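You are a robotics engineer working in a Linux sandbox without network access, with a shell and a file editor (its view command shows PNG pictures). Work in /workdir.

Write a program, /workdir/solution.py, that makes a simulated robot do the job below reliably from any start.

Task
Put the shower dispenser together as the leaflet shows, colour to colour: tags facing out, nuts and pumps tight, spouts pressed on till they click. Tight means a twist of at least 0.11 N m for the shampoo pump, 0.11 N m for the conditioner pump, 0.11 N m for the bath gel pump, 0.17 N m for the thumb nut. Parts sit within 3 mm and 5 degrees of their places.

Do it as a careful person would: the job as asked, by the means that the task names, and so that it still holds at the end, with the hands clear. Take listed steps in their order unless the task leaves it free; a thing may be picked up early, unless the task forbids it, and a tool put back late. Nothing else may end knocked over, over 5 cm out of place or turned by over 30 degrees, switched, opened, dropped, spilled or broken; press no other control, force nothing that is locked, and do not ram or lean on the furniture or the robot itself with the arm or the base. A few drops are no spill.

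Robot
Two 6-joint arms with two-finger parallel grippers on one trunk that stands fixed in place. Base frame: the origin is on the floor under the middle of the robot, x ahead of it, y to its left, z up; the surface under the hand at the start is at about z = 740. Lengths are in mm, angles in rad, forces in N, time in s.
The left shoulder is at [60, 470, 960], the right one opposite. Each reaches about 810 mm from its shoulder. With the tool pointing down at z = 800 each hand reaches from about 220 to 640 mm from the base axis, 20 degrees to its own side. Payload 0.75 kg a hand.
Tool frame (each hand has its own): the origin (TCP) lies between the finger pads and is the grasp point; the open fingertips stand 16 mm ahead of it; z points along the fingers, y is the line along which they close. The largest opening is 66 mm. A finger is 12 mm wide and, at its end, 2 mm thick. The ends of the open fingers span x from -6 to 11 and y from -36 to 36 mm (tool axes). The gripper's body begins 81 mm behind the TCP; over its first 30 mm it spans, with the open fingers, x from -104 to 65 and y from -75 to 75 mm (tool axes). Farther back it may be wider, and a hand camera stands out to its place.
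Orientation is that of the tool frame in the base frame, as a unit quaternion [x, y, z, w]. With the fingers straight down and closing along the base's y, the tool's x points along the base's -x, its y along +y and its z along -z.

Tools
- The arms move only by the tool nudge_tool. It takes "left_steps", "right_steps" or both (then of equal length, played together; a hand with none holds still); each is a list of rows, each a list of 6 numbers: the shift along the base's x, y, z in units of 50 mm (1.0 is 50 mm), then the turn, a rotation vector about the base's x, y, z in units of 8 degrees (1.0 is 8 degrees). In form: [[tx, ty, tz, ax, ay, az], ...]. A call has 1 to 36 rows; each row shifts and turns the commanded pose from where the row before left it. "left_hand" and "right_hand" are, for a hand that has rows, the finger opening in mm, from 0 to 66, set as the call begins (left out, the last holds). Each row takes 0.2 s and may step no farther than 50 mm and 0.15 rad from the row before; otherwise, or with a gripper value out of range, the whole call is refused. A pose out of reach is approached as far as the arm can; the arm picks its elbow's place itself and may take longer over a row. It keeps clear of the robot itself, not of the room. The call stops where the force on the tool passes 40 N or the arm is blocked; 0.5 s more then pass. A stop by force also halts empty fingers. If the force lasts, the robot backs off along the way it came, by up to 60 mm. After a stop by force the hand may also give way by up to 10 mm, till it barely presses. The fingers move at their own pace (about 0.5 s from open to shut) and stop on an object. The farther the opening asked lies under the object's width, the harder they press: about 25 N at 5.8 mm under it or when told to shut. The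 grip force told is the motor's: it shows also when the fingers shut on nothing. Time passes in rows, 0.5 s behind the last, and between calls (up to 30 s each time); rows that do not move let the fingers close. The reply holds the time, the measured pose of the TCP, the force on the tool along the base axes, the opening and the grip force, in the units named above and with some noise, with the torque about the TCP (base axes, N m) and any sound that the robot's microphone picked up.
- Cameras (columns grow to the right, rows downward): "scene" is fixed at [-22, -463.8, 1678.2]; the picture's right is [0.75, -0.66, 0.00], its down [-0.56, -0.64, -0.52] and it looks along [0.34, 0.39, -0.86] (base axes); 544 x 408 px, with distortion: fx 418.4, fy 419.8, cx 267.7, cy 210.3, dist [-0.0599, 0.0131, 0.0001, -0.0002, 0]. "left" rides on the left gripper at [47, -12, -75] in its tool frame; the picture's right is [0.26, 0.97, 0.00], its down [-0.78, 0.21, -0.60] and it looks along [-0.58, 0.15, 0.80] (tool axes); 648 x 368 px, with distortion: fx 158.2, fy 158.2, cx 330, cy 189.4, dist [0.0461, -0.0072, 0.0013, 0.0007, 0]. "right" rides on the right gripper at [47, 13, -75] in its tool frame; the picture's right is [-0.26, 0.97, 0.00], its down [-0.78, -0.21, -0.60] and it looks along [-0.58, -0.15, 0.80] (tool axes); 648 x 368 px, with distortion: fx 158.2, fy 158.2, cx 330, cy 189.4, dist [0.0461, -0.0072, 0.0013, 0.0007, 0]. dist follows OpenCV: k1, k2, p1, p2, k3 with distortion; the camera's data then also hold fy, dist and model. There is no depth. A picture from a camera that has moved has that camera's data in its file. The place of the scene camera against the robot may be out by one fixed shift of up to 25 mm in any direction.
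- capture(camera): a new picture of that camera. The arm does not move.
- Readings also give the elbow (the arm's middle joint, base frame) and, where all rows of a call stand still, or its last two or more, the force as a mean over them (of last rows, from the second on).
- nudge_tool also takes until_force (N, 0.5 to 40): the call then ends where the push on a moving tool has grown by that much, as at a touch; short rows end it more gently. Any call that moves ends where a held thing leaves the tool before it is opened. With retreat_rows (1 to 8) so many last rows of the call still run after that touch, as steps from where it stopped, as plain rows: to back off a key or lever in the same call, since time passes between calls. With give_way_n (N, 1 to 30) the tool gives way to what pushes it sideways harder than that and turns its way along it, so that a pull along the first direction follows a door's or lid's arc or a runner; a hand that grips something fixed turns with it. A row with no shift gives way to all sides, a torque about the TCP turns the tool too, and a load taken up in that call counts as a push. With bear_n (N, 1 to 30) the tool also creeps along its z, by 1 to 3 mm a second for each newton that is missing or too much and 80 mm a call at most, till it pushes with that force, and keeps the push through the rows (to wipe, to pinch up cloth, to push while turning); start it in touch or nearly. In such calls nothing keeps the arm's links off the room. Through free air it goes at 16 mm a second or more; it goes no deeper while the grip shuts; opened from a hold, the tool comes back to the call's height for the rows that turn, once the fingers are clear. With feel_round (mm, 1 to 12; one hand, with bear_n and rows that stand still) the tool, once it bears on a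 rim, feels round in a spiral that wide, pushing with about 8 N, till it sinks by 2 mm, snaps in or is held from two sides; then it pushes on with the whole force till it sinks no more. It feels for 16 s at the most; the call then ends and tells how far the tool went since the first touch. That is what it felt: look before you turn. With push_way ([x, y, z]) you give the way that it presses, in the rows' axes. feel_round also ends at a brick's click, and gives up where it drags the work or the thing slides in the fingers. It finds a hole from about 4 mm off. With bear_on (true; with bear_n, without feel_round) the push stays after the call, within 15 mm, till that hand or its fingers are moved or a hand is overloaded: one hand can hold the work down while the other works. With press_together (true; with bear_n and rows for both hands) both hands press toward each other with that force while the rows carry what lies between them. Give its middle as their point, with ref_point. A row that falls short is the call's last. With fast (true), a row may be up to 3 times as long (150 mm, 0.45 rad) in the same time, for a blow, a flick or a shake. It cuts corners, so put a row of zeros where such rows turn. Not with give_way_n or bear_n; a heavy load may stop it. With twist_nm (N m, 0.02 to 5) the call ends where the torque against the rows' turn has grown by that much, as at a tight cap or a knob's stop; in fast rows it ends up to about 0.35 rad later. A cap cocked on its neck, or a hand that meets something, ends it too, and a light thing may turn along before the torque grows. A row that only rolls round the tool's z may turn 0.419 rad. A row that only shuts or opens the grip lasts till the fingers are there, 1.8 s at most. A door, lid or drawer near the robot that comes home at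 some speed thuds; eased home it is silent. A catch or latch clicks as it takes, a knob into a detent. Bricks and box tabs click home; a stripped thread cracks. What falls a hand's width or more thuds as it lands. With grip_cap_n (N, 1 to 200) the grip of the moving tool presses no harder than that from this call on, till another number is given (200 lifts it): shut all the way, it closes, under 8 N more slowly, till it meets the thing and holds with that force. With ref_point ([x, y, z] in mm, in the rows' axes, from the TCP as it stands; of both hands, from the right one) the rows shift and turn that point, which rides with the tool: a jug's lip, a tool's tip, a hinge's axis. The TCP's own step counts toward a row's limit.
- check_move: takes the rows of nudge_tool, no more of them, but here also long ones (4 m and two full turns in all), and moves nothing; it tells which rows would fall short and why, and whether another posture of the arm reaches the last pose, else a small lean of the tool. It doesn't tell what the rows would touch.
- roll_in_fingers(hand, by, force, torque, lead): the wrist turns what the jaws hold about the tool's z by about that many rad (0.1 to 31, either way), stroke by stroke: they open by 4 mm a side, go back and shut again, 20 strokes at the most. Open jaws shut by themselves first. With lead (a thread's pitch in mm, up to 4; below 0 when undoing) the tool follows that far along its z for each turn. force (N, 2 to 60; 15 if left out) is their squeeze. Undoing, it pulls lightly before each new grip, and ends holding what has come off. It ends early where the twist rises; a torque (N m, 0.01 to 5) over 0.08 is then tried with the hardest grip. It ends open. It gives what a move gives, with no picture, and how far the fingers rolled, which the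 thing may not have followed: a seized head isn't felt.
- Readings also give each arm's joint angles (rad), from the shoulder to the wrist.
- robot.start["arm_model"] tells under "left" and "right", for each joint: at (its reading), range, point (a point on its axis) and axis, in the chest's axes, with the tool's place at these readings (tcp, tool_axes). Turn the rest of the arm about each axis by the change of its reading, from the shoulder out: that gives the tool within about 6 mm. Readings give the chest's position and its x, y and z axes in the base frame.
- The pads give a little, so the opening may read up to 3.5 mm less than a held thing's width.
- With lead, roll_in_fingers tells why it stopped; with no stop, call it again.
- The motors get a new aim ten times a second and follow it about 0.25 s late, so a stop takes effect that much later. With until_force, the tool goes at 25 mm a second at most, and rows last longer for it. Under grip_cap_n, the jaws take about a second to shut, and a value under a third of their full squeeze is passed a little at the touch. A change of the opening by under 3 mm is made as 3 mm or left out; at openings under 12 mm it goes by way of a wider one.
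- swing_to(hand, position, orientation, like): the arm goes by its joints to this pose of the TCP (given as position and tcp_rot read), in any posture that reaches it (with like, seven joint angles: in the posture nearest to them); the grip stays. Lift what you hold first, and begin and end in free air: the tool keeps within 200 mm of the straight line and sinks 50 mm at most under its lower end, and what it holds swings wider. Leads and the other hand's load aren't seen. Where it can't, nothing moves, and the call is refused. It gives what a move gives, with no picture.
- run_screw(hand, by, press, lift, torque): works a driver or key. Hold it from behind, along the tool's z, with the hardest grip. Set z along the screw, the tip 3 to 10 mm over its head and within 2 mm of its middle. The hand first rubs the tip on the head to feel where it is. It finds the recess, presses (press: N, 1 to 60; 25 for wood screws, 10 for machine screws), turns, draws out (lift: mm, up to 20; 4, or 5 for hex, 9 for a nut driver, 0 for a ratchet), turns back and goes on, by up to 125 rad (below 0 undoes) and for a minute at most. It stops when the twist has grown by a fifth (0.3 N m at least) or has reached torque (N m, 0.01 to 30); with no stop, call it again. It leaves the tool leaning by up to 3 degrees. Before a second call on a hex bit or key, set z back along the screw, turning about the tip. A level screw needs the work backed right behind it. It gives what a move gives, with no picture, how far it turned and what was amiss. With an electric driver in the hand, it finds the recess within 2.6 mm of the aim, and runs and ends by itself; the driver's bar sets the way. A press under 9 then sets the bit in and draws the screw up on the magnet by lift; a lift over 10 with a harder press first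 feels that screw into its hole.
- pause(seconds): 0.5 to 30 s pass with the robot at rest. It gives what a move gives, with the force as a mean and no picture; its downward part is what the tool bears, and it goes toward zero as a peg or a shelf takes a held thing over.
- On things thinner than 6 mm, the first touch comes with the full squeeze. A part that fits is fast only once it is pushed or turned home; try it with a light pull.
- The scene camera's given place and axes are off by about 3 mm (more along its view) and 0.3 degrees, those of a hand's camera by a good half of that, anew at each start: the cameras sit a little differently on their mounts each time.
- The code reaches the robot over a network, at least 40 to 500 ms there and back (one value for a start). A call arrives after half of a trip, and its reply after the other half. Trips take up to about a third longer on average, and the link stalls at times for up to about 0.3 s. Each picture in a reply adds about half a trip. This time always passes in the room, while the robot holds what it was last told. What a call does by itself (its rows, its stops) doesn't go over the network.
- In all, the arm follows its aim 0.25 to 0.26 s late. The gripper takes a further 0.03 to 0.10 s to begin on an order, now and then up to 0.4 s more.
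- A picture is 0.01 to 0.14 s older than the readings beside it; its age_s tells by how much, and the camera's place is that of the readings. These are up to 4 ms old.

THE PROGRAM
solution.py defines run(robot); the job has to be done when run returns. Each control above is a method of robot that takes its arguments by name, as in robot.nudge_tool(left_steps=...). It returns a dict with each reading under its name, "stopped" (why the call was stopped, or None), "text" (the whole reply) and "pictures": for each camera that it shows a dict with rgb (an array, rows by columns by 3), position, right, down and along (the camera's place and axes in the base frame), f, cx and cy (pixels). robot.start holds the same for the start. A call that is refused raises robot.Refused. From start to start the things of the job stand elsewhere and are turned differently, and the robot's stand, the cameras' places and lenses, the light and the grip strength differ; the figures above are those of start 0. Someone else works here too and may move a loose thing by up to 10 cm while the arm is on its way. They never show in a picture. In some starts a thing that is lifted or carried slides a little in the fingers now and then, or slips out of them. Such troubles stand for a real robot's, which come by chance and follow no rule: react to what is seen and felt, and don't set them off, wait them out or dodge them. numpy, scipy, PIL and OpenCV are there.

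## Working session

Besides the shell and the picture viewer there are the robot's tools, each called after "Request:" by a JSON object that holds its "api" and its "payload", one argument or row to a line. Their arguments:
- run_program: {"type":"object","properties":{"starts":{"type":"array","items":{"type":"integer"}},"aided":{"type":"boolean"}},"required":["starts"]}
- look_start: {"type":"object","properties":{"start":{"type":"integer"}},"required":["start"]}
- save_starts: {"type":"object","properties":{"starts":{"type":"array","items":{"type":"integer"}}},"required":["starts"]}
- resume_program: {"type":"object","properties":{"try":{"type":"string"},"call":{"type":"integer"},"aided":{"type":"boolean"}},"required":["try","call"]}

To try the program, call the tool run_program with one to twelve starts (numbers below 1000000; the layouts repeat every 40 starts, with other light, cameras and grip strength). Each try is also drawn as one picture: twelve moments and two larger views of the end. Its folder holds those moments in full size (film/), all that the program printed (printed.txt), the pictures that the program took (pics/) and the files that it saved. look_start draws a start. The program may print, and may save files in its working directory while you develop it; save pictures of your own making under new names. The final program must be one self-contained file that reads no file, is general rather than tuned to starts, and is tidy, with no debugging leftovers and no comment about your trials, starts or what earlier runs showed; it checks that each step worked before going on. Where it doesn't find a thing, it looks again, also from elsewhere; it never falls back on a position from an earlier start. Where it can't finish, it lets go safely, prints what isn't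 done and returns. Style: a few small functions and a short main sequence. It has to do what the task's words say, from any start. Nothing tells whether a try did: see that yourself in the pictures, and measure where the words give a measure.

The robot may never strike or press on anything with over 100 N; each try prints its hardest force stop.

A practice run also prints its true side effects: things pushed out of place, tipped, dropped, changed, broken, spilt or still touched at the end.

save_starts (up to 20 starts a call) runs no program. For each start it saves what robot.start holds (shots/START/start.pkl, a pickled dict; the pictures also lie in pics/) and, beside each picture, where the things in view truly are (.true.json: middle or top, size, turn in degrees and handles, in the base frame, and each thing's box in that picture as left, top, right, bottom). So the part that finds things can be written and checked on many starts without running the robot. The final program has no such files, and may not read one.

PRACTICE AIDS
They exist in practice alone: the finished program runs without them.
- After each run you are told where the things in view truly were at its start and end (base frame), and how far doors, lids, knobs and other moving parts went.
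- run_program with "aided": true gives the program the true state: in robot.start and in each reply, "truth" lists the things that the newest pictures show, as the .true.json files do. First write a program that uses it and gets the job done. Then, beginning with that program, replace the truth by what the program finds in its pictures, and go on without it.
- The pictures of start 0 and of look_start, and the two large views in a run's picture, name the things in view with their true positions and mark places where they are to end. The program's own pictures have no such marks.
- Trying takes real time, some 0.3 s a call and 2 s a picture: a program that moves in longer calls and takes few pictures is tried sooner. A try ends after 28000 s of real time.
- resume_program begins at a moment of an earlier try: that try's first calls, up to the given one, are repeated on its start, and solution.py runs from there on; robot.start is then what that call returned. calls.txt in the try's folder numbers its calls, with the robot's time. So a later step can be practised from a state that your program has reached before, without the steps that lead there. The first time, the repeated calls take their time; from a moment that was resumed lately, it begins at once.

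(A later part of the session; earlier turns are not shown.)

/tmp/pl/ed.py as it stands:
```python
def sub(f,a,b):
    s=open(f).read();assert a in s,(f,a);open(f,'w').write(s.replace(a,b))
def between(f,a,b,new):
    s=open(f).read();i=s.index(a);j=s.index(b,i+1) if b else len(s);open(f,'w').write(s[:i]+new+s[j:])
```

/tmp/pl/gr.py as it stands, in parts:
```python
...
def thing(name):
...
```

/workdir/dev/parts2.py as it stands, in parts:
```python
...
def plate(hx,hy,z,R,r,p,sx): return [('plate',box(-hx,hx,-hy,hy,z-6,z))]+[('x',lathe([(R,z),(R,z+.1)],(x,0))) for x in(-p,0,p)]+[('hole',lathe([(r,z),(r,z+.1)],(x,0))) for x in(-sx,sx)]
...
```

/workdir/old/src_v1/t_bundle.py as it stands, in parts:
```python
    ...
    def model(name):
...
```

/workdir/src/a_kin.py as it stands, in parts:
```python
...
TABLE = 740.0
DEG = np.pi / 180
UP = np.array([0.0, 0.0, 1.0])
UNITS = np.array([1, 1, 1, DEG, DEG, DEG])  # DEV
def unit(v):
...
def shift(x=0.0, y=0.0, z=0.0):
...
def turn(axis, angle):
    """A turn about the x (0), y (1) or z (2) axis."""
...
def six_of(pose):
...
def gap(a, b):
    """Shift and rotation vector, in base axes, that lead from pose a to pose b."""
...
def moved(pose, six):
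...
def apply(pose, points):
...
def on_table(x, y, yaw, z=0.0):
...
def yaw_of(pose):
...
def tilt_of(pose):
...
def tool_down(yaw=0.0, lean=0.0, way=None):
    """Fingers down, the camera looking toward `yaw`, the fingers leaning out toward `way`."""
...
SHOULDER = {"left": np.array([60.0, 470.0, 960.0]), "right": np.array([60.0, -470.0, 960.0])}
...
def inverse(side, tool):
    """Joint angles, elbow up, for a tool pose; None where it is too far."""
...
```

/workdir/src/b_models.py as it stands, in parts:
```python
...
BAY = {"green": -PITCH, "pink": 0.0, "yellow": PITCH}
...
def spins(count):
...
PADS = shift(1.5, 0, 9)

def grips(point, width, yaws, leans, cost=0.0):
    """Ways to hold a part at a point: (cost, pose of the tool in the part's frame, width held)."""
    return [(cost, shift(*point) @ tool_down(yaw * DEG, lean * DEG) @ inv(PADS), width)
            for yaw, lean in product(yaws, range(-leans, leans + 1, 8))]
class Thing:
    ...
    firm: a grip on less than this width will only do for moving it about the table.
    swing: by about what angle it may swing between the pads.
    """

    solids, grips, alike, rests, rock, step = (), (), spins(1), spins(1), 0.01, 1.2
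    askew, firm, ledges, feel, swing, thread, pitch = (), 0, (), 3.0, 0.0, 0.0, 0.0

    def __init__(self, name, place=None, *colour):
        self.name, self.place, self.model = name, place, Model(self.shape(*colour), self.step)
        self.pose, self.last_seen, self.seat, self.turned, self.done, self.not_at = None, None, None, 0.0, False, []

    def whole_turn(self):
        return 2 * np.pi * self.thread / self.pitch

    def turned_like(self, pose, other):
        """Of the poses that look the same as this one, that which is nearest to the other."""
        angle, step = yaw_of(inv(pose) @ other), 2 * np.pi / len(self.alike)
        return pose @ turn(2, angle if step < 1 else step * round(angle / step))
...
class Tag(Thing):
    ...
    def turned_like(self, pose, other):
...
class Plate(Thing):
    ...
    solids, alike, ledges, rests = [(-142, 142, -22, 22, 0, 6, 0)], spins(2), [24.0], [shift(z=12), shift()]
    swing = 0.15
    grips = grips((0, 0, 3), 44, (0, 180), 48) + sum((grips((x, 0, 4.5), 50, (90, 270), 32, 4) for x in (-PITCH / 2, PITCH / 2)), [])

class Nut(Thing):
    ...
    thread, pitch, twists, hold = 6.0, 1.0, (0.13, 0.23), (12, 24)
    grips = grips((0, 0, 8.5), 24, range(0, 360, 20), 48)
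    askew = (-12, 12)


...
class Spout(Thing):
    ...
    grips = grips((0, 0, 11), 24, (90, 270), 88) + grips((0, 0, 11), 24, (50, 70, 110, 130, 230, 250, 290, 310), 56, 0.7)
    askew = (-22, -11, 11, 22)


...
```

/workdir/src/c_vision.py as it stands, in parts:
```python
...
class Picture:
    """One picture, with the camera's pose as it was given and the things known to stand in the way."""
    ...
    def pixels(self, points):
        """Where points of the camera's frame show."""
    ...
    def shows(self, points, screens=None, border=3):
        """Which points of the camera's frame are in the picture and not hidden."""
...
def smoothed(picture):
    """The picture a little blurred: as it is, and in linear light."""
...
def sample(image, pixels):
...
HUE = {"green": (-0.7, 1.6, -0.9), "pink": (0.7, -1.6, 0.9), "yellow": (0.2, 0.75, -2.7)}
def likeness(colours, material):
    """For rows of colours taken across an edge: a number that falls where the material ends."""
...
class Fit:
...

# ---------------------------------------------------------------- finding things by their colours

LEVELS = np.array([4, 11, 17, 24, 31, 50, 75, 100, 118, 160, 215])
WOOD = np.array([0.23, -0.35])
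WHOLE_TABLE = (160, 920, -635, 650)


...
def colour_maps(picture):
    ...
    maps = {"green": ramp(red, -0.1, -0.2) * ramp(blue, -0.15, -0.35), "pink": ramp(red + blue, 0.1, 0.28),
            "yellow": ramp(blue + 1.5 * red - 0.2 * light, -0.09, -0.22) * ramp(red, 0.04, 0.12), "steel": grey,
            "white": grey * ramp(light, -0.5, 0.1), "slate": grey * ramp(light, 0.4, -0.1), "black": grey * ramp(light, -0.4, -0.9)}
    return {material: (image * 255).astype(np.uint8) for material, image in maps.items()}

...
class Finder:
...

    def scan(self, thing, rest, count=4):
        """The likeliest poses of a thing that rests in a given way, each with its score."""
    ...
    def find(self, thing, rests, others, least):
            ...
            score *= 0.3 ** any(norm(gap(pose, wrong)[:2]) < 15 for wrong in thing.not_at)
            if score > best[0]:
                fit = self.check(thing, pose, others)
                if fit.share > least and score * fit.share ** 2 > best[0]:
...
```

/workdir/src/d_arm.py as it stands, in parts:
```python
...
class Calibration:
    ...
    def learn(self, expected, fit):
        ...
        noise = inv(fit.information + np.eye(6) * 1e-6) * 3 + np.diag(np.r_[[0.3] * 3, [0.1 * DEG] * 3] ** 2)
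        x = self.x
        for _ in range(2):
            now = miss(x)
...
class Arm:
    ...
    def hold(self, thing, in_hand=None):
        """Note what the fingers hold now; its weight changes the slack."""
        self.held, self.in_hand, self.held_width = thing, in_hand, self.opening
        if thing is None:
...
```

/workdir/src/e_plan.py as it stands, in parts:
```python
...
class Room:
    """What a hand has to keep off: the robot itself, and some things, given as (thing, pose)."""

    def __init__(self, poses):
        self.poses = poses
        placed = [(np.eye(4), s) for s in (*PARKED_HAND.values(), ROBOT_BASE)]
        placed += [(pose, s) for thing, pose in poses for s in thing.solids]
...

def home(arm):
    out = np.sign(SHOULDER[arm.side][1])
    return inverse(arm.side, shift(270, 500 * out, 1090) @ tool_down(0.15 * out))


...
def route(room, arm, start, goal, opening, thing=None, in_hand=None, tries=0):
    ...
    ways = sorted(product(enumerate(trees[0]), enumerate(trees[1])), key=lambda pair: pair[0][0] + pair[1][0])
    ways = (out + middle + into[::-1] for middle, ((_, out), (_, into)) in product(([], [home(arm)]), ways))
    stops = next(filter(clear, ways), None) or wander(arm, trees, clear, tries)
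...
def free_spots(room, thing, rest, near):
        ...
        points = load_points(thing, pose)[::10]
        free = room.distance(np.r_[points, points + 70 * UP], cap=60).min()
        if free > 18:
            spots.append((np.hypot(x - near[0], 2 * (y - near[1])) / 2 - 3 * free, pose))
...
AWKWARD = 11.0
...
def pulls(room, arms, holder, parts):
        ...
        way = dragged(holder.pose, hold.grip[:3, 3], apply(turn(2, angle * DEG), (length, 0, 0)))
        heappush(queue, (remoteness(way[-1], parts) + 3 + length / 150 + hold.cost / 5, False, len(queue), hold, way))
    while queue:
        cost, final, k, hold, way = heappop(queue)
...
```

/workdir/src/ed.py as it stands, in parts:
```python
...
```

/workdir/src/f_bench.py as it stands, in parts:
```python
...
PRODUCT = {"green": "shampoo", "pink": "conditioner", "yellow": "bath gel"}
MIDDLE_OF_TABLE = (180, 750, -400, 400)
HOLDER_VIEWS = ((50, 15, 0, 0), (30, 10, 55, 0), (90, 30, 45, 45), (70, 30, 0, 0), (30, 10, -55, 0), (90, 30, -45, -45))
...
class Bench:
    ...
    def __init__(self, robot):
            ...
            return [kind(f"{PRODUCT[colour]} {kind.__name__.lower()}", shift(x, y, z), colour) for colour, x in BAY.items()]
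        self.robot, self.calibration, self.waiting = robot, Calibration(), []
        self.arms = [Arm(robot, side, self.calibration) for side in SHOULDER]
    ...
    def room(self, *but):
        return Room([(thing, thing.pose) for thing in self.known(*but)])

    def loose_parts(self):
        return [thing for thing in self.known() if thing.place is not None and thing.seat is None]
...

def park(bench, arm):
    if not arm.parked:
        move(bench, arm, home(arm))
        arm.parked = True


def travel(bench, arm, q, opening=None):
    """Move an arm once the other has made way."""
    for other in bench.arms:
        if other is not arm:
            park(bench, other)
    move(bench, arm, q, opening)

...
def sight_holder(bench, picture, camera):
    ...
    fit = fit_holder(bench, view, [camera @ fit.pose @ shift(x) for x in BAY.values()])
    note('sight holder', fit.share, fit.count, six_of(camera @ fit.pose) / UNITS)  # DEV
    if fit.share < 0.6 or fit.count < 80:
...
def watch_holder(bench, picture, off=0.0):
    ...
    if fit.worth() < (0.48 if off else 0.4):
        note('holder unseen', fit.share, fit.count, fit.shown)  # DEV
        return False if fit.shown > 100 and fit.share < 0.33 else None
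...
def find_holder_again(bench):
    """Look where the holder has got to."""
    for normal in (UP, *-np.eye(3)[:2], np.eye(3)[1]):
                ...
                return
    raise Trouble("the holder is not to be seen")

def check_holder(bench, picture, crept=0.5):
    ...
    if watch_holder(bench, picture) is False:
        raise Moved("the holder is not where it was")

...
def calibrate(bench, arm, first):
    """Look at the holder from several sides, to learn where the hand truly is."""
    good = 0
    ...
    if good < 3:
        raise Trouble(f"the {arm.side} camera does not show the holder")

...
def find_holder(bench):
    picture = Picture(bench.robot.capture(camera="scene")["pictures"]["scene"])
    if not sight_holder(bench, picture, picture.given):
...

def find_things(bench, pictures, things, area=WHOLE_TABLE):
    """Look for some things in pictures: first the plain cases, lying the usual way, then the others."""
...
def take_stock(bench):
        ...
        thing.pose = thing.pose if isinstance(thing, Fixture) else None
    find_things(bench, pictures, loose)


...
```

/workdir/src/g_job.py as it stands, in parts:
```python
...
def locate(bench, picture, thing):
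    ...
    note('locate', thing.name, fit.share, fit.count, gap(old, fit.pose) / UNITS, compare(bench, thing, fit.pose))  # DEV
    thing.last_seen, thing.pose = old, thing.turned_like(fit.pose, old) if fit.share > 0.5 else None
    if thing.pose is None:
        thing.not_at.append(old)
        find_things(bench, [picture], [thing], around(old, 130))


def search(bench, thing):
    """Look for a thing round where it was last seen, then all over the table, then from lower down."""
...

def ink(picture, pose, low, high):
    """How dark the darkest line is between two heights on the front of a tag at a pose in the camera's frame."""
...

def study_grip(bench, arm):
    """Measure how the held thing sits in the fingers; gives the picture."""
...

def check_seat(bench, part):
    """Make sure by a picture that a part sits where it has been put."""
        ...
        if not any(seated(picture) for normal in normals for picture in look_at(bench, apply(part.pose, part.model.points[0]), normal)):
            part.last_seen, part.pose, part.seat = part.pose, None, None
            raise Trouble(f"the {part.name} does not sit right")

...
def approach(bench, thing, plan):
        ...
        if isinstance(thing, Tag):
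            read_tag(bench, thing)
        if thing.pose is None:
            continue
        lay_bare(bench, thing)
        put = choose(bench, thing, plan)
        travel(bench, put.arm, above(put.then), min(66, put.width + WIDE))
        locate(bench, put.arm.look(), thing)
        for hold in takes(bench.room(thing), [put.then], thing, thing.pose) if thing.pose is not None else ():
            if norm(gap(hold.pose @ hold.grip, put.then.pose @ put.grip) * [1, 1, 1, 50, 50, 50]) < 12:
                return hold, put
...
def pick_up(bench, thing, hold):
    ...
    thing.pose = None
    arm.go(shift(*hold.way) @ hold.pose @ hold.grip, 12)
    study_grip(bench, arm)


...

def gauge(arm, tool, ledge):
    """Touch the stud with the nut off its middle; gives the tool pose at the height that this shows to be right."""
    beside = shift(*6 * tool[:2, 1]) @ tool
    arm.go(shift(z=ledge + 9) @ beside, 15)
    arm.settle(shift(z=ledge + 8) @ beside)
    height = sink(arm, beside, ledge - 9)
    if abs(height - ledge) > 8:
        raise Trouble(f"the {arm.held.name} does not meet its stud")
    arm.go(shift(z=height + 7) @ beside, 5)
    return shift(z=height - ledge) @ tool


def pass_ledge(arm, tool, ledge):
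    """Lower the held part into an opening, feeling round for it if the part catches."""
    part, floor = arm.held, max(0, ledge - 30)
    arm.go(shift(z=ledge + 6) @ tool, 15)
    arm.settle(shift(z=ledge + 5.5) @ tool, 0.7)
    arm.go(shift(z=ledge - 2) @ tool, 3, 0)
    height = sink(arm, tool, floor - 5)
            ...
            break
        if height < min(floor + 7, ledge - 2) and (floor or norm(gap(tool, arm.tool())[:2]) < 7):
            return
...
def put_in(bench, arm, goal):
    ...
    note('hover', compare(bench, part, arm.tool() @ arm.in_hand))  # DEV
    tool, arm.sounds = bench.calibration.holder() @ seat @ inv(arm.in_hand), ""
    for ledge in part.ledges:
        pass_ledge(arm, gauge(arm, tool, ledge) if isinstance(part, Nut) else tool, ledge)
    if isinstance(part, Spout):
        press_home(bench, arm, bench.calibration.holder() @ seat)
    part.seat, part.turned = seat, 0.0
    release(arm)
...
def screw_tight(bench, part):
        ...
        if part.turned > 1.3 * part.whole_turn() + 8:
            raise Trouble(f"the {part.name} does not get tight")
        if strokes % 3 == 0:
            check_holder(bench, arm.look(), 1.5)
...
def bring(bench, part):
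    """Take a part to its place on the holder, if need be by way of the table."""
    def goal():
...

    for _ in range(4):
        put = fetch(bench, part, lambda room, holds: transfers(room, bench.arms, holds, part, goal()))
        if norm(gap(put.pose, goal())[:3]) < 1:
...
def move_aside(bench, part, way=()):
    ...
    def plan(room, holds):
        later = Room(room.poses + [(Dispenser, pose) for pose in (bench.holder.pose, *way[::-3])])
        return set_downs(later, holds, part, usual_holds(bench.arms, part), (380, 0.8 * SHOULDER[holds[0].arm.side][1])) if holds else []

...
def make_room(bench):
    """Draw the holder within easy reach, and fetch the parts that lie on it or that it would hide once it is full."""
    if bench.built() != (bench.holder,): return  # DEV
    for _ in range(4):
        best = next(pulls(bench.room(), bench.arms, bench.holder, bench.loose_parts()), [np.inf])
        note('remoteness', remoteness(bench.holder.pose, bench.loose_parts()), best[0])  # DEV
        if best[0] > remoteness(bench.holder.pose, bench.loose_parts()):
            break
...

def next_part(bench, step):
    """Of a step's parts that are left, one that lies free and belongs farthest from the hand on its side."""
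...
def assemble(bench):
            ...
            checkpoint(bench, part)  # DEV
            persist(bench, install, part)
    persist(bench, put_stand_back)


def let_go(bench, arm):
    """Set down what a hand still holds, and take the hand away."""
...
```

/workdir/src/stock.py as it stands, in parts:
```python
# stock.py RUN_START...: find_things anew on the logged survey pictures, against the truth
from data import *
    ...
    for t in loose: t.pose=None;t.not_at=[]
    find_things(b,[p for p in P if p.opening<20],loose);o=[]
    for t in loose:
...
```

```bash
cd /workdir/src; export OMP_NUM_THREADS=1; cat > e.py <<'E'
from ed import *
# ---- vision
sub('c_vision.py','''# ---------------------------------------------------------------- finding things by their colours
''','''def contrast(picture, model, poses):
    """For some poses in the camera's frame, all near the first: how well the outline lies on changes of colour."""
    points, _, normal, material = visible_outline(picture, model, poses[0])
    if not len(points):
        return np.zeros(len(poses))
    poses = np.transpose(poses, (0, 2, 1))
    uv = picture.pixels(points @ poses[:, :3, :3] + poses[:, 3:, :3])
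    colours = np.stack([sample(smoothed(picture)[0], uv + step * normal) for step in (-3, -1, 1)], -2)
    change = np.tanh(4 * norm(np.diff(np.log(colours + 10), axis=-2), axis=-1))
    if material[0] in HUE:
        inside = likeness(colours, material[0])[..., 0]
        change[..., 1] *= ramp(inside / max(0.05, np.percentile(inside[0], 75)), 0.1, 0.4)
    return (change @ [-0.2, 1]).mean(1)


def fit_by_contrast(picture, hand, model, guess, spread):
    """The pose in the hand of a part that is shiny or stands before its own colour.

    spread: how far it may have slid along the tool's axes, swung between the pads and turned about itself.
    """
    def pose(x):
        return shift(*x[:3]) @ swung(guess, x[3]) @ turn(2, x[4])
    rng, best = np.random.default_rng(0), np.zeros((30, 5))
    for step in 0.6 * 0.8 ** np.arange(14):
        trials = np.r_[best, np.repeat(best, 12, 0) + step * rng.standard_cauchy((360, 5))]
        score = contrast(picture, model, [hand @ pose(x * spread) for x in trials]) - 0.02 * norm(trials, axis=1)
        best = trials[np.argsort(-score)[:30]]
    return pose(best[0] * spread)


def fit_by_edges(view, thing, guess):
    """The pose of a part in the hand. It is taken to have slid or swung only if that fits clearly better."""
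    fit, down = Fit([view], thing.model, guess, [1.2, 0.3, 0.4, 0.008, 0.008 + thing.swing / 10, 0.015], about=PADS), -guess[:3, 2]
    for good, swing, steps in ((0.7, 0, [0]), (0.7, thing.swing, [-1, 0, 1]), (0.55, thing.swing, [-6, -5, -4, -3, -2, 2, 3, 4, 5, 6])):
        if fit.share < good:
            guesses = [shift(*slid) @ swung(guess, k * swing) for slid, k in product((0 * down, 4.5 * down, 4.5 * UP), steps)]
            fits = [Fit([view], thing.model, other, [2, 0.3, 0.6, 0.008, 0.008 + swing, 0.015], (8, 6, 4, 3, 2), PADS) for other in guesses]
            fit = max([fit, *fits], key=lambda other: other.worth() + 0.12 * (other is fit))
    note('edges', fit.share, fit.count)  # DEV
    return thing.turned_like(fit.pose, guess) if fit.share > 0.45 else guess


# ---------------------------------------------------------------- finding things by their colours
''')
sub('c_vision.py','''"steel": grey,
''','''"steel": grey,
            "wood": ramp(np.hypot(red - WOOD[0], blue - WOOD[1]), 0.18, 0.1),
''')
sub('c_vision.py','''    def scan(self, thing''','''    def table_edge(self):
        """The x at which the wood begins."""
        rows = (self.layer("wood", 0, 5.0, 0) > 0.5).sum(1)
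        return self.area[0] + 5.0 * np.argmax(rows > 0.3 * rows.max())

    def scan(self, thing''')
sub('c_vision.py','''            if score > best[0]:
''','''            if score > max(best[0], 0.4 * (least < 0.4)):
''')
sub('b_models.py','''def grips(point''','''def swung(in_hand, angle):
    return PADS @ turn(1, angle) @ inv(PADS) @ in_hand


def grips(point''')
sub('b_models.py','''    swing: by about what angle it may swing between the pads.
''','''    swing: by about what angle it may swing between the pads; proud: how far above its seat it counts as in.
''')
sub('b_models.py','''askew, firm, ledges, feel, swing, thread, pitch = (), 0, (), 3.0, 0.0, 0.0, 0.0''','''askew, firm, ledges, feel, swing, proud, thread, pitch = (), 0, (), 3.0, 0.12, 7.0, 0.0, 0.0''')
sub('b_models.py','''    swing = 0.15
    grips = grips((0, 0, 3)''','''    grips = grips((0, 0, 3)''')
sub('b_models.py','''def grips(point, width, yaws, leans, cost=0.0):
    """Ways to hold a part at a point: (cost, pose of the tool in the part's frame, width held)."""
    return [(cost, shift(*point)''','''def grips(point, width, yaws, leans, cost=0.0, shy=0.0):
    """Ways to hold a part at a point: (cost, pose of the tool in the part's frame, width held).

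    shy: the cost for each degree of a lean that brings the camera down beside the part.
    """
    return [(cost + shy * max(0, lean), shift(*point)''')
sub('b_models.py','''    grips = grips((0, 0, 8.5), 24, range(0, 360, 20), 48)
    askew = (-12, 12)
''','''    grips = grips((0, 0, 8.5), 24, range(0, 360, 20), 48, shy=0.04)
    askew, proud = (-12, 12), 1.3
''')
sub('b_models.py','''    askew = (-22, -11, 11, 22)
''','''    askew, proud = (-22, -11, 11, 22), 3.5
''')
sub('b_models.py','''self.done, self.not_at = None, None, None, 0.0, False, []
''','''self.done, self.not_at = None, None, None, 0.0, False, []
        self.misses = 0

    def lose(self):
        """Note that the thing is not where it was thought to be."""
        self.last_seen, self.pose, self.seat = self.pose, None, None
        self.not_at.append(self.last_seen)
''')
# ---- calibration
between('d_arm.py','''        x = self.x
        for _ in range(2):''','''        note('learn\'''','''        x = self.x
        for _ in range(3):
            now = miss(x)
            slopes = np.array([(miss(x + e * 1e-5) - now) / 1e-5 for e in np.eye(len(x))]).T
            if x is self.x: surprise = now @ inv(slopes @ self.cov @ slopes.T + noise) @ now  # DEV
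            if x is self.x and now @ inv(slopes @ self.cov @ slopes.T + noise) @ now > 35:
                self.loosen_holder(norm(now * [1, 1, 0, 0, 0, 150]))
            gain = self.cov @ slopes.T @ inv(slopes @ self.cov @ slopes.T + noise)
            x = self.x - gain @ (now + slopes @ (self.x - x))
''')
sub('d_arm.py',"x[48:] / [1, 1, DEG])  # DEV","x[48:] / [1, 1, DEG], 'chi', round(surprise))  # DEV")
sub('d_arm.py','''foretells for it."""
''','''foretells for it.

        A miss that is too large to be the arm's is put down to the holder having been moved.
        """
''')
# ---- bench
between('f_bench.py','def sight_holder','def watch_fingers','''def sight_holder(bench, picture, camera):
    """Where one picture shows the holder: a list of one pose, or of none.

    It looks much the same one bay to either side, so that is tried too.
    """
    found, view = Finder([picture], [camera], MIDDLE_OF_TABLE).scan(bench.holder, np.eye(4), 2), (picture, inv(camera), None)
    fit = fit_holder(bench, view, [pose @ spin @ shift(y=y) for (_, pose), spin, y in product(found, spins(2), (-12, 0, 12))])
    fit = fit_holder(bench, view, [camera @ fit.pose @ shift(x) for x in BAY.values()])
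    note('sight holder', fit.share, fit.count, six_of(camera @ fit.pose) / UNITS)  # DEV
    return [camera @ fit.pose] if fit.share > 0.6 and fit.count > 80 else []


def watch_holder(bench, picture, anywhere=False):
    """Refine the calibration by a picture of the holder. Tells whether it was there; None if too little of it is in view."""
    calibration, view = bench.calibration, bench.view(picture, *bench.built())
    guesses = sight_holder(bench, picture, calibration.camera(picture)) if anywhere else [calibration.holder()]
    if not guesses:
        return False
    fit = fit_holder(bench, view, guesses, (6, 4, 3, 2))
    if fit.share < 0.68:
        wide = fit_holder(bench, view, guesses + [guesses[0] @ shift(*12 * spin[:2, 0]) for spin in spins(4)])
        fit = wide if wide.worth() > max(0.48, fit.worth() + 0.1) else fit
    if fit.worth() < 0.4:
        note('holder unseen', fit.share, fit.count, fit.shown)  # DEV
        return False if fit.shown > 100 and fit.share < 0.33 else None
    calibration.loosen_joints(picture.arm.side)
    calibration.learn(lambda x: inv(calibration.camera(picture, x)) @ calibration.holder(x), fit)
    return True


def find_holder_again(bench):
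    """Look where the holder has got to."""
    for normal in (UP, *-np.eye(3)[:2], np.eye(3)[1]):
        for picture in look_at(bench, apply(bench.calibration.holder(), (0, -40, 130)), normal):
            bench.calibration.loosen_holder(20)
            if watch_holder(bench, picture, True) or watch_holder(bench, picture):
                return
    raise Trouble("the holder is not to be seen")


def check_holder(bench, picture, crept=0.5):
    before = bench.calibration.holder()
    bench.calibration.loosen_holder(crept)
    if watch_holder(bench, picture) is False or norm(gap(before, bench.calibration.holder())[:2]) > 15:
        raise Moved("the holder is not where it was")


''')
between('f_bench.py','def calibrate','def table_views','''def calibrate(bench, arm):
    """Look at the holder from several sides, to learn where the hand truly is."""
    good = 0
    for back, lean, yaw, aside in HOLDER_VIEWS * 2:
        centre = bench.calibration.holder()[:3, 3]
        way = bearing(arm, centre)
        spot = centre + apply(turn(2, way + aside * DEG), (-back, 0, 200))
        for picture in look_from(bench, stances(arm, spot, way + yaw * DEG, lean, aside * DEG), 66 if good % 3 else 30):
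            watch_fingers(bench, picture)
            good += bool(good and watch_holder(bench, picture) or watch_holder(bench, picture, True))
        if good == len(HOLDER_VIEWS):
            return
    if good < 3:
        raise Trouble(f"the {arm.side} camera does not show the holder")


''')
between('f_bench.py','def find_holder(bench)','def find_things','''def find_holder(bench, picture):
    """Find roughly where the holder stands, by the scene camera's picture or else by the hands' cameras."""
    for view in chain([picture], *(table_views(bench, arm) for arm in bench.arms)):
        for pose in sight_holder(bench, view, view.given):
            bench.holder.seat = np.eye(4)
            return bench.calibration.loosen_holder(30, pose)
    raise Trouble("the holder is not to be seen")


''')
sub('a_kin.py','import islice, product','import chain, islice, product')
sub('f_bench.py','''    find_holder(bench)
    for arm in bench.arms:
        calibrate(bench, arm, arm is bench.arms[0])
''','''    find_holder(bench, Picture(bench.robot.capture(camera="scene")["pictures"]["scene"]))
    for arm in bench.arms:
        calibrate(bench, arm)
''')
E
python3 e.py; cat ck.py; cat > t_edge.py <<'E'
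from stock import *
for a in sys.argv[1:]:
    run,s=map(int,a.split('_'));b=ck(run,s,0);P=[p for p in pictures(run,s,b) if p.opening<20]
    sc=[Picture(notes.pic(r)) for r in notes.pics(notes.load(run,s))[:1]];A=(100,450,-600,600)
    F=Finder(P,[b.calibration.camera(p) for p in P],A);G=Finder(sc,[sc[0].given],A)
    print(a,F.table_edge(),G.table_edge(),round(b.plate.pose[0,3]),(F.layer('wood',0,5.,0)>.5).sum(1)[:48:4])
E
python3 t_edge.py $(head -20 /tmp/stocklist)
```

```text
# helpers for checkpoints
from g_job import *
import pickle,glob,sys,notes
def cks(run,s): return sorted(glob.glob(f'/workdir/runs/{int(run):03d}_start{s}/ck_*.pkl'),key=lambda f:int(f.split('_')[-1][:-4]))
def ck(run,s,k=-1): return pickle.load(open(cks(run,s)[k],'rb'))[0]
def named(b,n): return [t for t in b.things if t.name==n][0]
if __name__=='__main__':
    from top import top,mont
    B=[ck(*a.split('_')) for a in sys.argv[1:]]
    mont([top(b.known(),.5) for b in B],2,'/workdir/view/a.png',1,True,sys.argv[1:])
39_12 185.0 205.0 268 [  0   0   0   0   0 233 235 219 168 160 190 195]
39_16 230.0 225.0 318 [  0   0   0   0   0   0   0 233 238 236 192 168]
39_42 190.0 190.0 234 [  0   0   0   0   0 224 183 176 192 237 235 202]
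39_43 185.0 175.0 272 [  0   0   0   3   3 233 244 228 189 166 195 230]
39_46 235.0 220.0 339 [  0   0   0   0   0   0   0 241 241 239 204 156]
39_48 185.0 185.0 251 [  0   0   0   1  70 217 175 168 182 214 232 180]
39_84 240.0 240.0 328 [  0   0   0   0  13   5   0 238 238 240 206 137]
39_90 185.0 205.0 266 [  0   0   0   0   9 235 244 201 185 186 214 211]
40_61 190.0 190.0 279 [  0   0   0   0   0 235 244 238 177 166 171 243]
40_64 185.0 200.0 275 [  0   0   0   4   0 225 244 244 181 172 191 227]
40_67 190.0 220.0 265 [  0   0   0  28   3 190 244 196 157 162 210 233]
40_68 185.0 185.0 248 [  0   0   0   2   0 240 206 190 183 213 216 175]
40_72 200.0 195.0 276 [  0   0   0   0   6 155 244 236 169 171 187 231]
40_75 185.0 230.0 250 [  0   0   0   0  35 235 182 186 181 212 235 164]
40_76 185.0 175.0 240 [  0   0   0   2  28 232 182 172 152 206 210 228]
40_77 240.0 240.0 304 [  0   0   0   0   0   0   0 244 244 217 157 141]
40_79 195.0 190.0 271 [  0   0   0   0   0 232 230 197 166 165 173 137]
41_47 195.0 195.0 267 [  0   0   0   0   0 231 236 221 172 167 201 227]
41_51 240.0 240.0 333 [  0   0   0   0   3   0   0 244 244 236 223 173]
41_53 235.0 220.0 323 [  0   0   0   0   0   0   0 146 244 244 190 128]
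```

```bash
cd /workdir/src; export OMP_NUM_THREADS=1; grep -c "fit_by_contrast\|def table_edge" c_vision.py; grep -c "def lose" b_models.py; cat > e.py <<'E'
from ed import *
sub('e_plan.py','''    """What a hand has to keep off: the robot itself, and some things, given as (thing, pose)."""

    def __init__(self, poses):
        self.poses = poses
''','''    """What a hand has to keep off: the robot itself, and some things, given as (thing, pose); and the x of the table's edge."""

    def __init__(self, poses, edge=0.0):
        self.poses, self.edge = poses, edge
''')
sub('e_plan.py','''        free = room.distance(np.r_[points, points + 70 * UP], cap=60).min()
''','''        free = min(room.distance(np.r_[points, points + 70 * UP], cap=60).min(), points[:, 0].min() - room.edge - 25)
''')
sub('e_plan.py','''        heappush(queue, (remoteness(way[-1], parts) + 3 + length / 150 + hold.cost / 5, False, len(queue), hold, way))
''','''        if apply(way[-1], FOOTPRINT)[:, 0].min() > room.edge + 30:
            heappush(queue, (remoteness(way[-1], parts) + 3 + length / 150 + hold.cost / 5, False, len(queue), hold, way))
''')
sub('e_plan.py','''def home(arm):
    out = np.sign(SHOULDER[arm.side][1])
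    return inverse(arm.side, shift(270, 500 * out, 1090) @ tool_down(0.15 * out))
''','''def home(arm, x=270):
    out = np.sign(SHOULDER[arm.side][1])
    return inverse(arm.side, shift(x, 500 * out, 1090) @ tool_down(-0.5 * out))
''')
sub('e_plan.py','product(([], [home(arm)]), ways))','product(([], [home(arm, 400)], [home(arm)]), ways))')
sub('f_bench.py','''self.robot, self.calibration, self.waiting = robot, Calibration(), []''','''self.robot, self.calibration, self.waiting, self.edge = robot, Calibration(), [], 0.0''')
sub('f_bench.py','''self.known(*but)])

    def loose''','''self.known(*but)], self.edge)

    def loose''')
sub('f_bench.py','def find_things(bench, pictures, things, area=WHOLE_TABLE):','def find_things(bench, pictures, things, area):')
sub('f_bench.py','''    find_things(bench, pictures, loose)
''','''    bench.edge = Finder(pictures, list(map(bench.calibration.camera, pictures)), NEAR_SIDE).table_edge()
    note('edge', bench.edge)  # DEV
    find_things(bench, pictures, loose, (bench.edge - 15, 920, -635, 650))
''')
sub('f_bench.py','MIDDLE_OF_TABLE = (180, 750, -400, 400)','MIDDLE_OF_TABLE, NEAR_SIDE = (180, 750, -400, 400), (100, 450, -600, 600)')
sub('c_vision.py','WHOLE_TABLE = (160, 920, -635, 650)\n','WHOLE_TABLE = (160, 920, -635, 650)  # DEV\n')
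sub('c_vision.py','area=WHOLE_TABLE):','area):')
sub('stock.py','p.opening<20],loose)','p.opening<20],loose,WHOLE_TABLE)')
# ---- job
sub('g_job.py','''    thing.last_seen, thing.pose = old, thing.turned_like(fit.pose, old) if fit.share > 0.5 else None
    if thing.pose is None:
        thing.not_at.append(old)
        find_things''','''    if fit.share > 0.5:
        thing.last_seen, thing.pose = old, thing.turned_like(fit.pose, old)
    else:
        thing.lose()
        find_things''')
between('g_job.py','def search(','def ink(','''def look_round(bench, thing, spot):
    """Look from low down and from up to three sides for a thing that is still missing."""
    arm = min(bench.arms, key=lambda arm: norm(spot[:3, 3] - SHOULDER[arm.side]))
    way, pictures = bearing(arm, spot[:, 3]), []
    for aside in (0, 0.8, -0.8):
        if thing.pose is None:
            eye = np.r_[spot[:2, 3], TABLE] + apply(turn(2, way + aside), (-60, 0, 175))
            pictures += look_from(bench, stances(arm, eye, way + aside) + stances(arm, eye + 70 * UP, way + aside))
            find_things(bench, pictures, [thing] * (len(pictures) > 1), around(spot, 170))


def search(bench, thing):
    """Look for a thing round where it was last seen, then all over the table, then from lower down, then under the pumps."""
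    if thing.last_seen is not None:
        look_round(bench, thing, thing.last_seen)
        if thing.pose is None:
            take_stock(bench)
    for x, y in product((300, 550), (-400, -150, 150, 400)):
        look_round(bench, thing, on_table(x, y, 0))
    for pump, spot in [(part, part.pose) for part in bench.loose_parts() if isinstance(part, Pump)]:
        if thing.pose is None and isinstance(thing, Nut):
            with suppress(OutOfReach):
                move_aside(bench, pump)
                look_round(bench, thing, spot)
    if thing.pose is None:
        raise Trouble(f"the {thing.name} is not to be seen")


''')
between('g_job.py','def study_grip(','def check_seat(','''def study_grip(bench, arm, turned=0.07):
    """Measure how the held thing sits in the fingers, in which a spout may have turned by that angle; gives the picture."""
    picture, thing, hand = arm.look(), arm.held, inv(bench.calibration.mount(arm))
    old = arm.in_hand  # DEV
    if isinstance(thing, (Nut, Spout)):
        spread = [2, 0.4, 0.7, 0.03, 0] if isinstance(thing, Nut) else [2, 0.4, 2, 0.15, turned]
        arm.in_hand = fit_by_contrast(picture, hand, thing.model, arm.in_hand, spread)
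    else:
        arm.in_hand = fit_by_edges((picture, hand, bench.view(picture)[2]), thing, arm.in_hand)
    note('in hand', thing.name, six_of(inv(PADS) @ arm.in_hand @ inv(old) @ PADS) / UNITS)  # DEV
    picture.screens.append((thing.model, hand @ arm.in_hand))
    return picture


''')
sub('g_job.py','''            part.last_seen, part.pose, part.seat = part.pose, None, None
''','''            part.lose()
''')
sub('g_job.py','''            read_tag(bench, thing)
        if thing.pose is None:
            continue
        lay_bare(bench, thing)
        put = choose(bench, thing, plan)
''','''            read_tag(bench, thing)
        elif take_cost(bench.arms, bench.room(thing).poses, thing) > AWKWARD:
            for picture in look_at(bench, apply(thing.pose, thing.model.centre), UP):
                locate(bench, picture, thing)
        if thing.pose is None:
            continue
        lay_bare(bench, thing)
        put = choose(bench, thing, plan)
''')
sub('g_job.py','''hold.grip, 12)
    study_grip(bench, arm)
''','''hold.grip, 12)
    study_grip(bench, arm, 0.15)
''')
between('g_job.py','def gauge(','def pass_ledge(','''def gauge(arm, tool, ledge):
    """Touch the stud with the nut off its middle; gives the tool pose that this shows to be right.

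    A nut that touches much too soon has slid away from the camera, which a picture hardly shows.
    """
    beside = shift(*6 * tool[:2, 1]) @ tool
    arm.go(shift(z=ledge + 9) @ beside, 15)
    arm.settle(shift(z=ledge + 8) @ beside)
    arm.go(shift(z=ledge + 2) @ beside, 3, 0)
    early = sink(arm, beside, ledge - 9) - ledge
    if abs(early) > 8:
        raise Trouble(f"the {arm.held.name} does not meet its stud")
    arm.go(shift(z=ledge + early + 7) @ beside, 5)
    sight = unit((tool @ arm.in_hand - tool @ arm.mount)[:3, 3])
    return shift(*sight[:2] * max(0, early - 1.5) / min(sight[2], -0.7), early) @ tool


''')
sub('g_job.py','''        if height < min(floor + 7, ledge - 2) and''','''        if height < floor + part.proud and''')
sub('g_job.py','''    for _ in range(2):
        study_grip(bench, arm)
        pose = arm.tool() @ arm.in_hand
        note('yaw', yaw_of(inv(pose) @ goal) / DEG)  # DEV
        if abs(yaw_of(inv(pose) @ goal)) < 1.5 * DEG:
            break
        arm.go(pose @ turn(2, yaw_of(inv(pose) @ goal)) @ inv(arm.in_hand), 5, 1.5)
''','''    for _ in range(3):
        pose = arm.tool() @ arm.in_hand
        angle = gap(pose, goal)[5]
        note('yaw', angle / DEG, compare(bench, arm.held, pose))  # DEV
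        if abs(angle) < 1.2 * DEG:
            break
        arm.go(pose @ turn(2, angle) @ inv(arm.in_hand), 5, 1.5)
        study_grip(bench, arm, 0.02)
''')
sub('g_job.py','''    tool, arm.sounds = bench.calibration.holder() @ seat @ inv(arm.in_hand), ""
    for ledge in part.ledges:
        pass_ledge(arm, gauge(arm, tool, ledge) if isinstance(part, Nut) else tool, ledge)
    if isinstance(part, Spout):
        press_home(bench, arm, bench.calibration.holder() @ seat)
''','''    goal, arm.sounds = bench.calibration.holder() @ seat, ""
    arm.tries += 1
    for ledge in part.ledges:
        tool = goal @ inv(arm.in_hand)
        pass_ledge(arm, gauge(arm, tool, ledge) if isinstance(part, Nut) else tool, ledge)
        study_grip(bench, arm, 0.035)
        note('passed', tilt_of(arm.tool() @ arm.in_hand) / DEG, compare(bench, part, arm.tool() @ arm.in_hand))  # DEV
        if tilt_of(arm.tool() @ arm.in_hand) > 16 * DEG:
            raise Trouble(f"the {part.name} has tipped over in the fingers")
    if isinstance(part, Spout):
        press_home(bench, arm, goal)
''')
sub('b_models.py','''        self.misses = 0
''','')
sub('d_arm.py','''self.held, self.in_hand, self.held_width = thing, in_hand, self.opening''','''self.held, self.in_hand, self.held_width, self.tries = thing, in_hand, self.opening, 0''')
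sub('g_job.py','''    for _ in range(4):
        put = fetch(bench, part, lambda''','''    if any(arm.held is part and arm.tries > (not isinstance(part, Nut)) for arm in bench.arms):
        with suppress(OutOfReach):
            move_aside(bench, part)
    for _ in range(4):
        put = fetch(bench, part, lambda''')
sub('g_job.py','''    """Take a part to its place on the holder, if need be by way of the table."""''','''    """Take a part to its place on the holder: by way of the table if it is far, or would not go in as it is held."""''')
sub('g_job.py','''    if bench.built() != (bench.holder,): return  # DEV
''','''    if bench.built() != (bench.holder,): return  # DEV
    for part in chain(*bench.steps):
        if part.pose is None and not any(arm.held is part for arm in bench.arms):
            search(bench, part)
''')
E
python3 e.py; grep -n "def persist" -A16 g_job.py | head -5; cat dry.py
```

```text
2
1
491:def persist(bench, work, *what):
492-    """Do a piece of work, and after a trouble try it again from where things stand."""
493-    for attempts_left in range(5, -1, -1):
494-        try:
495-            return work(bench, *what)
# dry.py layouts: runs the job's logic with the hands' work faked
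from fake import *
import g_job,f_bench,time,traceback
out=[]
def follow(s,path,push=None,opening=None,**k):
    s.q=path[-1]
    if opening: s.opening=opening
Arm.follow=follow;Arm.look=lambda s:None;Arm.hold=lambda s,t,i=None:s.__dict__.update(held=t,in_hand=i)
for n in('locate','read_tag','check_seat','check_holder','checkpoint'): setattr(g_job,n,lambda *a:None)
def nm(p): return p.name[0]+type(p).__name__[:2]
def pick_up(b,t,h): a=h.arm;a.q=above(h);a.opening=h.width-1.5;a.hold(t,inv(h.grip));t.pose=None;out.append(f' {nm(t)}{a.side[0].upper()}{"t"*(h.width==4)}{h.cost:.0f}')
def put_in(b,a,g):
    p=a.held;travel(b,a,a.joints(shift(*way_up(p,g,inv(a.in_hand),p.ledges))@g@inv(a.in_hand)));l=leaning(g@inv(a.in_hand))/1.2/DEG;p.seat=inv(b.calibration.holder())@g;a.hold(None)
    if l>25 and not isinstance(p,Pump): out.append(f'/{l:.0f}')
    elif out[-1][0]==' ' and out[-1][5:].isdigit() and int(out[-1][5:])<6: out.pop()
def put_down(b,a,s):
    p=a.held;travel(b,a,a.joints(shift(*way_up(p,s,inv(a.in_hand)))@shift(z=-SET_DOWN)@s@inv(a.in_hand)));p.pose=shift(z=-SET_DOWN)@s;a.hold(None);out.append('>')
def screw_tight(b,p):
    w=best_stroke(b.room(p),b.arms,p,b.calibration.holder()@p.place);p.seat=p.place
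    if not w[0]: raise OutOfReach('turn')
    l=leaning(w[2])/1.2/DEG
    if l>13: out.append(f' [{nm(p)}{l:.0f}:{w[3]-w[4]:.1f}]')
def drag(b,t,h,way):
    travel(b,h.arm,above(h),min(66,h.width+WIDE));h.arm.q=h.arm.joints(shift(*h.way)@way[-1]@h.grip);t.pose=way[-1];g=six_of(way[-1])/UNITS;out.append(f' {t.name.upper()[:4]}({g[0]:.0f},{g[1]:.0f},{g[5]:.0f})')
    if t is b.holder: b.calibration.loosen_holder(0,t.pose)
def install(b,p):
    try:
        g_job.bring(b,p)
        if p.thread: screw_tight(b,p)
    except Trouble as t:
        out.append(f' !!{t}');pickle.dump((b,None),open(f'/tmp/fail_{S}_{nm(p)}.pkl','wb'));b.waiting=[]
        for a in b.arms: a.hold(None);a.q=home(a)
    p.seat=p.place;p.done=True
for f in(pick_up,put_in,put_down,screw_tight,drag,install): setattr(g_job,f.__name__,f)
if __name__=='__main__':
  for S in map(int,sys.argv[1:]):
    notes.STATE['f']=open(f'/tmp/dry{S}.txt','w');b=bench_of(S,S//40);out.clear();t0=time.time()
    try: g_job.make_room(b)
    except Trouble as t: out.append(f' !!{t}');pickle.dump((b,None),open(f'/tmp/fail_{S}_room.pkl','wb'));b.waiting=[]
    out.append(' |');t1=time.time();pickle.dump((b,None),open(f'/tmp/room_{S}.pkl','wb'))
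    for step in b.steps:
        while p:=next_part(b,step): install(b,p)
    try: g_job.put_stand_back(b)
    except Trouble as t: out.append(f' !!{t}')
    print(S,''.join(out),' ;',round(t1-t0),round(time.time()-t1),flush=True)
```

```bash
cd /workdir/src; export OMP_NUM_THREADS=1; cat > e.py <<'E'
from ed import *
sub('g_job.py','''    for part in chain(*bench.steps):
        if part.pose is None and not any(arm.held is part for arm in bench.arms):
            search(bench, part)
''','')
between('g_job.py','def persist(','def next_part(','''def recover(bench, part=None):
    """After a trouble, get back to where work on a part can begin anew."""
    bench.waiting.clear()
    back_off(bench)
    if isinstance(bench.trouble, Moved):
        find_holder_again(bench)
    for arm in bench.arms:
        if arm.held not in (None, part):
            move_aside(bench, arm.held)
    if isinstance(bench.trouble, OutOfReach) and part in bench.loose_parts():
        part.lose()
    bench.trouble = None


def persist(bench, work, *what, attempts=8):
    """Do a piece of work, and after a trouble try it again from where things stand."""
    for _ in range(attempts):
        try:
            if bench.trouble:
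                recover(bench, *what)
            return work(bench, *what)
        except Trouble as trouble:
            note('TROUBLE', trouble)  # DEV
            bench.trouble = trouble
            checkpoint(bench, None)  # DEV
    raise bench.trouble


def install(bench, part):
    if part.seat is None:
        bring(bench, part)
    if not isinstance(part, (Nut, Spout)):
        check_seat(bench, part)
    if part.thread:
        screw_tight(bench, part)
    part.done = True


''')
sub('g_job.py','''    with suppress(OutOfReach):
        persist(bench, make_room)
''','''    with suppress(Trouble):
        for part in chain(*bench.steps):
            if part.pose is None:
                persist(bench, search, part, attempts=2)
    with suppress(Trouble):
        persist(bench, make_room)
''')
between('g_job.py','def let_go(',None,'''def clear_hands(bench):
    for arm in sorted(bench.arms, key=lambda arm: arm.parked):
        park(bench, arm)


def run(robot):
    bench = Bench(robot)
    try:
        persist(bench, get_bearings, attempts=3)
        assemble(bench)
    except Trouble as trouble:
        print(f"Stopped: {trouble}. Not done:", ", ".join(part.name for part in chain(*bench.steps) if not part.done))
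    for tidy_up in (put_stand_back, clear_hands):
        try:
            persist(bench, tidy_up)
        except Trouble as trouble:
            print(f"Not tidied up: {trouble}.")
''')
sub('g_job.py','''            persist(bench, install, part)
    persist(bench, put_stand_back)
''','''            persist(bench, install, part)
''')
sub('g_job.py','''def clear_hands(bench):
    for arm in sorted(bench.arms, key=lambda arm: arm.parked):
        park(bench, arm)


''','')
sub('f_bench.py','''def park(bench, arm):
    if not arm.parked:
        move(bench, arm, home(arm))
        arm.parked = True
''','''def park(bench, but=None):
    for arm in bench.arms:
        if not arm.parked and arm is not but:
            move(bench, arm, home(arm))
            arm.parked = True
''')
sub('f_bench.py','''    for other in bench.arms:
        if other is not arm:
            park(bench, other)
''','''    park(bench, arm)
''')
sub('f_bench.py','''    for arm in bench.arms:
        park(bench, arm)
    find_holder''','''    park(bench)
    find_holder''')
sub('g_job.py','(put_stand_back, clear_hands)','(put_stand_back, park)')
sub('f_bench.py','''self.waiting, self.edge = robot, Calibration(), [], 0.0''','''self.waiting, self.edge, self.trouble = robot, Calibration(), [], 0.0, None''')
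sub('g_job.py','''> 3.5:
        raise Moved(''','''> 3.5:
        part.missed += 1
        if part.missed % 2 == 0:
            part.lose()
        raise Moved(''')
sub('g_job.py','''+ 8:
            raise Trouble(f"the {part.name} does not get tight")''','''+ 8:
            part.turned = 0.0
            raise Trouble(f"the {part.name} does not get tight")''')
sub('b_models.py','''        self.pose, self.last_seen, self.seat, self.turned, self.done, self.not_at = None, None, None, 0.0, False, []
''','''        self.pose, self.last_seen, self.seat, self.not_at = None, None, None, []
        self.turned, self.missed, self.done = 0.0, 0, False
''')
sub('g_job.py','''*way[::-3])])
''','''*way[::-3])], room.edge)
''')
sub('dry.py',"'check_holder','checkpoint'): setattr(g_job,n,lambda *a:None)","'check_holder','checkpoint'): setattr(g_job,n,lambda *a:None)\ng_job.look_at=lambda *a:[]")
sub('dry.py',"out.clear();","out.clear();b.edge=max(185,b.plate.pose[0,3]-70);")
E
python3 e.py; cat exp.py; python3 build.py; python3 -m pyflakes final.py 2>/dev/null; cat par.sh; timeout 560 ./par.sh dry.py 1 4 6 11 13 19 21 25 37 38
```

```text
import g_job,pickle,os,notes,json
from g_job import *
def run(robot):
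    cfg=json.load(open('/workdir/src/cfg.json'))
    if cfg.get('hook'): __import__(cfg['hook'])
    if robot.start['time']>1:
        bench,H=pickle.load(open(cfg['ck'],'rb'));bench.robot=robot;notes.STATE['n']=int(cfg['ck'].split('_')[-1][:-4])
        if H is not None: notes.STATE['H']=H
        for a in bench.arms: a.robot=robot
        try: g_job.assemble(bench)
        except Trouble as t: note('END',t)
        for a in bench.arms: park(bench,a)
    else: g_job.run(robot)
2172 lines
#!/bin/bash
# par.sh script args...: runs the script on each arg, two at a time
export OMP_NUM_THREADS=1 OPENBLAS_NUM_THREADS=1
s=$1; shift; printf '%s\n' "$@" | xargs -P2 -n1 python3 /workdir/src/$s 2>&1 | tee /tmp/par_out | grep -v "^    " | awk "!s[\$0]++" | sort -n -s
1  HOLD(364,-13,93) | lPlL6> lPlL7 cPuRt8> bSpR11 sSpR6  ; 7 33
4  | tNuR3> PUMP(604,-237,90) cPuRt11> sSpR1> cSpR5/32 PUMP(539,-199,90)  ; 4 72
6  HOLD(439,-41,-100) | bTaL4/32 bReL4/56 cReL3/32 lPlL4/32 tNuR5/40 tNuR8/40 PUMP(507,-287,75)  ; 6 46
11  HOLD(414,48,-89) sPuRt19> tNuL16> | tNuR9/48 sPuR7 cPuL7  ; 24 22
13  sSpL3> HOLD(428,110,179) | PUMP(508,-256,92) tNuR10> [tNu36:2.4] cSpR5/40 bSpR3>  ; 11 38
19  cReL1> sPuL1> bPuL2> tNuL4> HOLD(428,25,-94) | tNuR9/48 tNuL5/32 cSpR5/40  ; 36 21
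21  HOLD(383,9,-98) | tNuR5/40 bPuR3> cSpR7  ; 6 28
25  cPuR4> tNuL3> HOLD(468,16,-86) sSpR2> HOLD(410,16,-90) | sReL6/56 tNuR5/40 tNuL5/32 PUMP(526,-287,90) sSpR2> sSpR5/32 cSpR5> bSpR12/40 PUMP(591,-250,90)  ; 28 39
37  HOLD(412,19,-90) | sReR3/40 tNuR5/40 bPuR10 sSpR6/40  ; 6 19
38  sPuR2> tNuR3> HOLD(380,11,-102) sSpR5> | cTaL6/48 tNuR5/40 sSpR5/32 bSpR20  ; 44 19
```

```bash
cd /workdir/src; python3 - <<'E'
from ed import *
sub('exp.py','''        try: g_job.assemble(bench)
        except Trouble as t: note('END',t)
        for a in bench.arms: park(bench,a)
    else: g_job.run(robot)''','''        g_job.Bench=lambda robot:bench;g_job.get_bearings=lambda bench:None
    g_job.run(robot)''')
E
cat ../solution.py | head -20; cat sm.py
```

```text
import sys; sys.path.insert(0,'/workdir/src')
import notes, traceback
def run(robot):
    import exp
    try: exp.run(notes.Logged(robot))
    except Exception: notes.note(traceback.format_exc())
# sm.py RUN [-v]: one line a start, and its troubles
from data import *
import glob,re,os
PL={'tag':(CLIP,25),'refill':(ROW,77),'plate':(ROW,124.3),'nut':(ROW,133.2),'pump':(ROW,95),'spout':(ROW-13,168)}
def final(L,N=()):
    T={};screwed={};o=int(N[0][1:].split()[0]) if N and 'real' in N[0] else 0
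    for l in N:
        if '=====' in l: part=l.split('===== ')[1].split(' real')[0]
        if 'screwed' in l and 'pump' in part: screwed[int(l[1:].split()[0])-o]=part
    for n_,l in enumerate(L):
        ts=tl(l['r'].get('truth'))
        for t in ts:
            if t['name']=='dispenser holder': H=on_table(*t['centre'][:2],t['yaw']*DEG);T.setdefault('H0',H);T['H']=H
        for t in ts:
            if 'H' in T and t['name'].split()[-1] in PL:
                c=apply(inv(T['H']),t['centre']);k=t['name']
                if k=='thumb nut':
                    if c[2]<100: continue
                    k=('L' if c[0]<0 else 'R')+' nut'
                if n_ in screwed and k==screwed[n_]: T['s'+k]=(t['yaw']-yaw_of(T['H'])/DEG)-T[k.replace('pump','refill')][1] if 'pump' in k else 0
                T[k]=(c,(t['yaw']-yaw_of(T['H'])/DEG+180)%360-180,t['tilt'])
    out=[]
    for k in [f'{p} {n}' for n in('tag','refill','pump','spout') for p in COL]+['lock plate','L nut','R nut']:
        n=k.split()[-1];p=k[:-len(n)-1];x=BAY[COL[p]] if p in COL else {'lock':0,'L':-POST,'R':POST}[p]
        if k not in T: out.append(f'{p[0]}{n}?');continue
        c,y,t=T[k];d=c-(x,*PL[n]);m={'refill':90,'plate':180,'nut':1e-3,'pump':1e-3}.get(n,360);y=(y+m/2)%m-m/2
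        if 's'+k in T:
            u=(T[k][1]-T[k.replace('pump','refill')][1]-T['s'+k]+180)%360-180
            if abs(u)>1.5: out.append(f'{p[0]}LOOSE{u:.0f}')
        if norm(d)>25: out.append(f'{p[0]}{n}!')
        elif norm(d)>2.6 or abs(y)>2.5 or t>2.5: out.append(f'{p[0]}{n}({d[0]:.0f},{d[1]:.0f},{d[2]:.0f};{y:.0f},{t})')
    if 'H' in T:
        g=gap(T['H0'],T['H'])/UNITS
        if norm(g)>4: out.append(f'H({g[0]:.0f},{g[1]:.0f};{g[5]:.0f})')
    return out
if __name__=='__main__':
  for d in sorted(glob.glob(f'/workdir/runs/{int(sys.argv[1]):03d}_start*'),key=lambda d:int(d.split('start')[-1])):
    s=int(d.split('start')[-1]);N=open(d+'/notes.txt').read().split('\n');L=notes.load(sys.argv[1],s);t=max(l['r'].get('time',0) for l in L)
    f=final(L,N);bad=sum(x[-1] in'!?' for x in f)
    print(f'#{s}/{s%40} t{t:.0f} n{len(L)} stirs',sum('raked' in l for l in N),*([f'{bad} missing'] if bad>3 else []),*[x for x in f if bad<=3 or x[-1] not in '!?'])
    part=''
    for k,l in enumerate(N):
        if '=====' in l: part=l.split('===== ')[1].split(' real')[0]
        if 'TROUBLE' in l or 'END' in l or 'Error' in l: print('    ',part+':',re.sub(r'the (left|right) arm was stopped: stopped|; the commanded.*|TROUBLE ','',l)[:130],*(x.strip()[:90] for x in N[k-3:k] if 'Error' in l and 'File' in x))
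    p=open(d+'/printed.txt').read().strip() if os.path.exists(d+'/printed.txt') else ''
    if p: print('     >>',p[:90])
```

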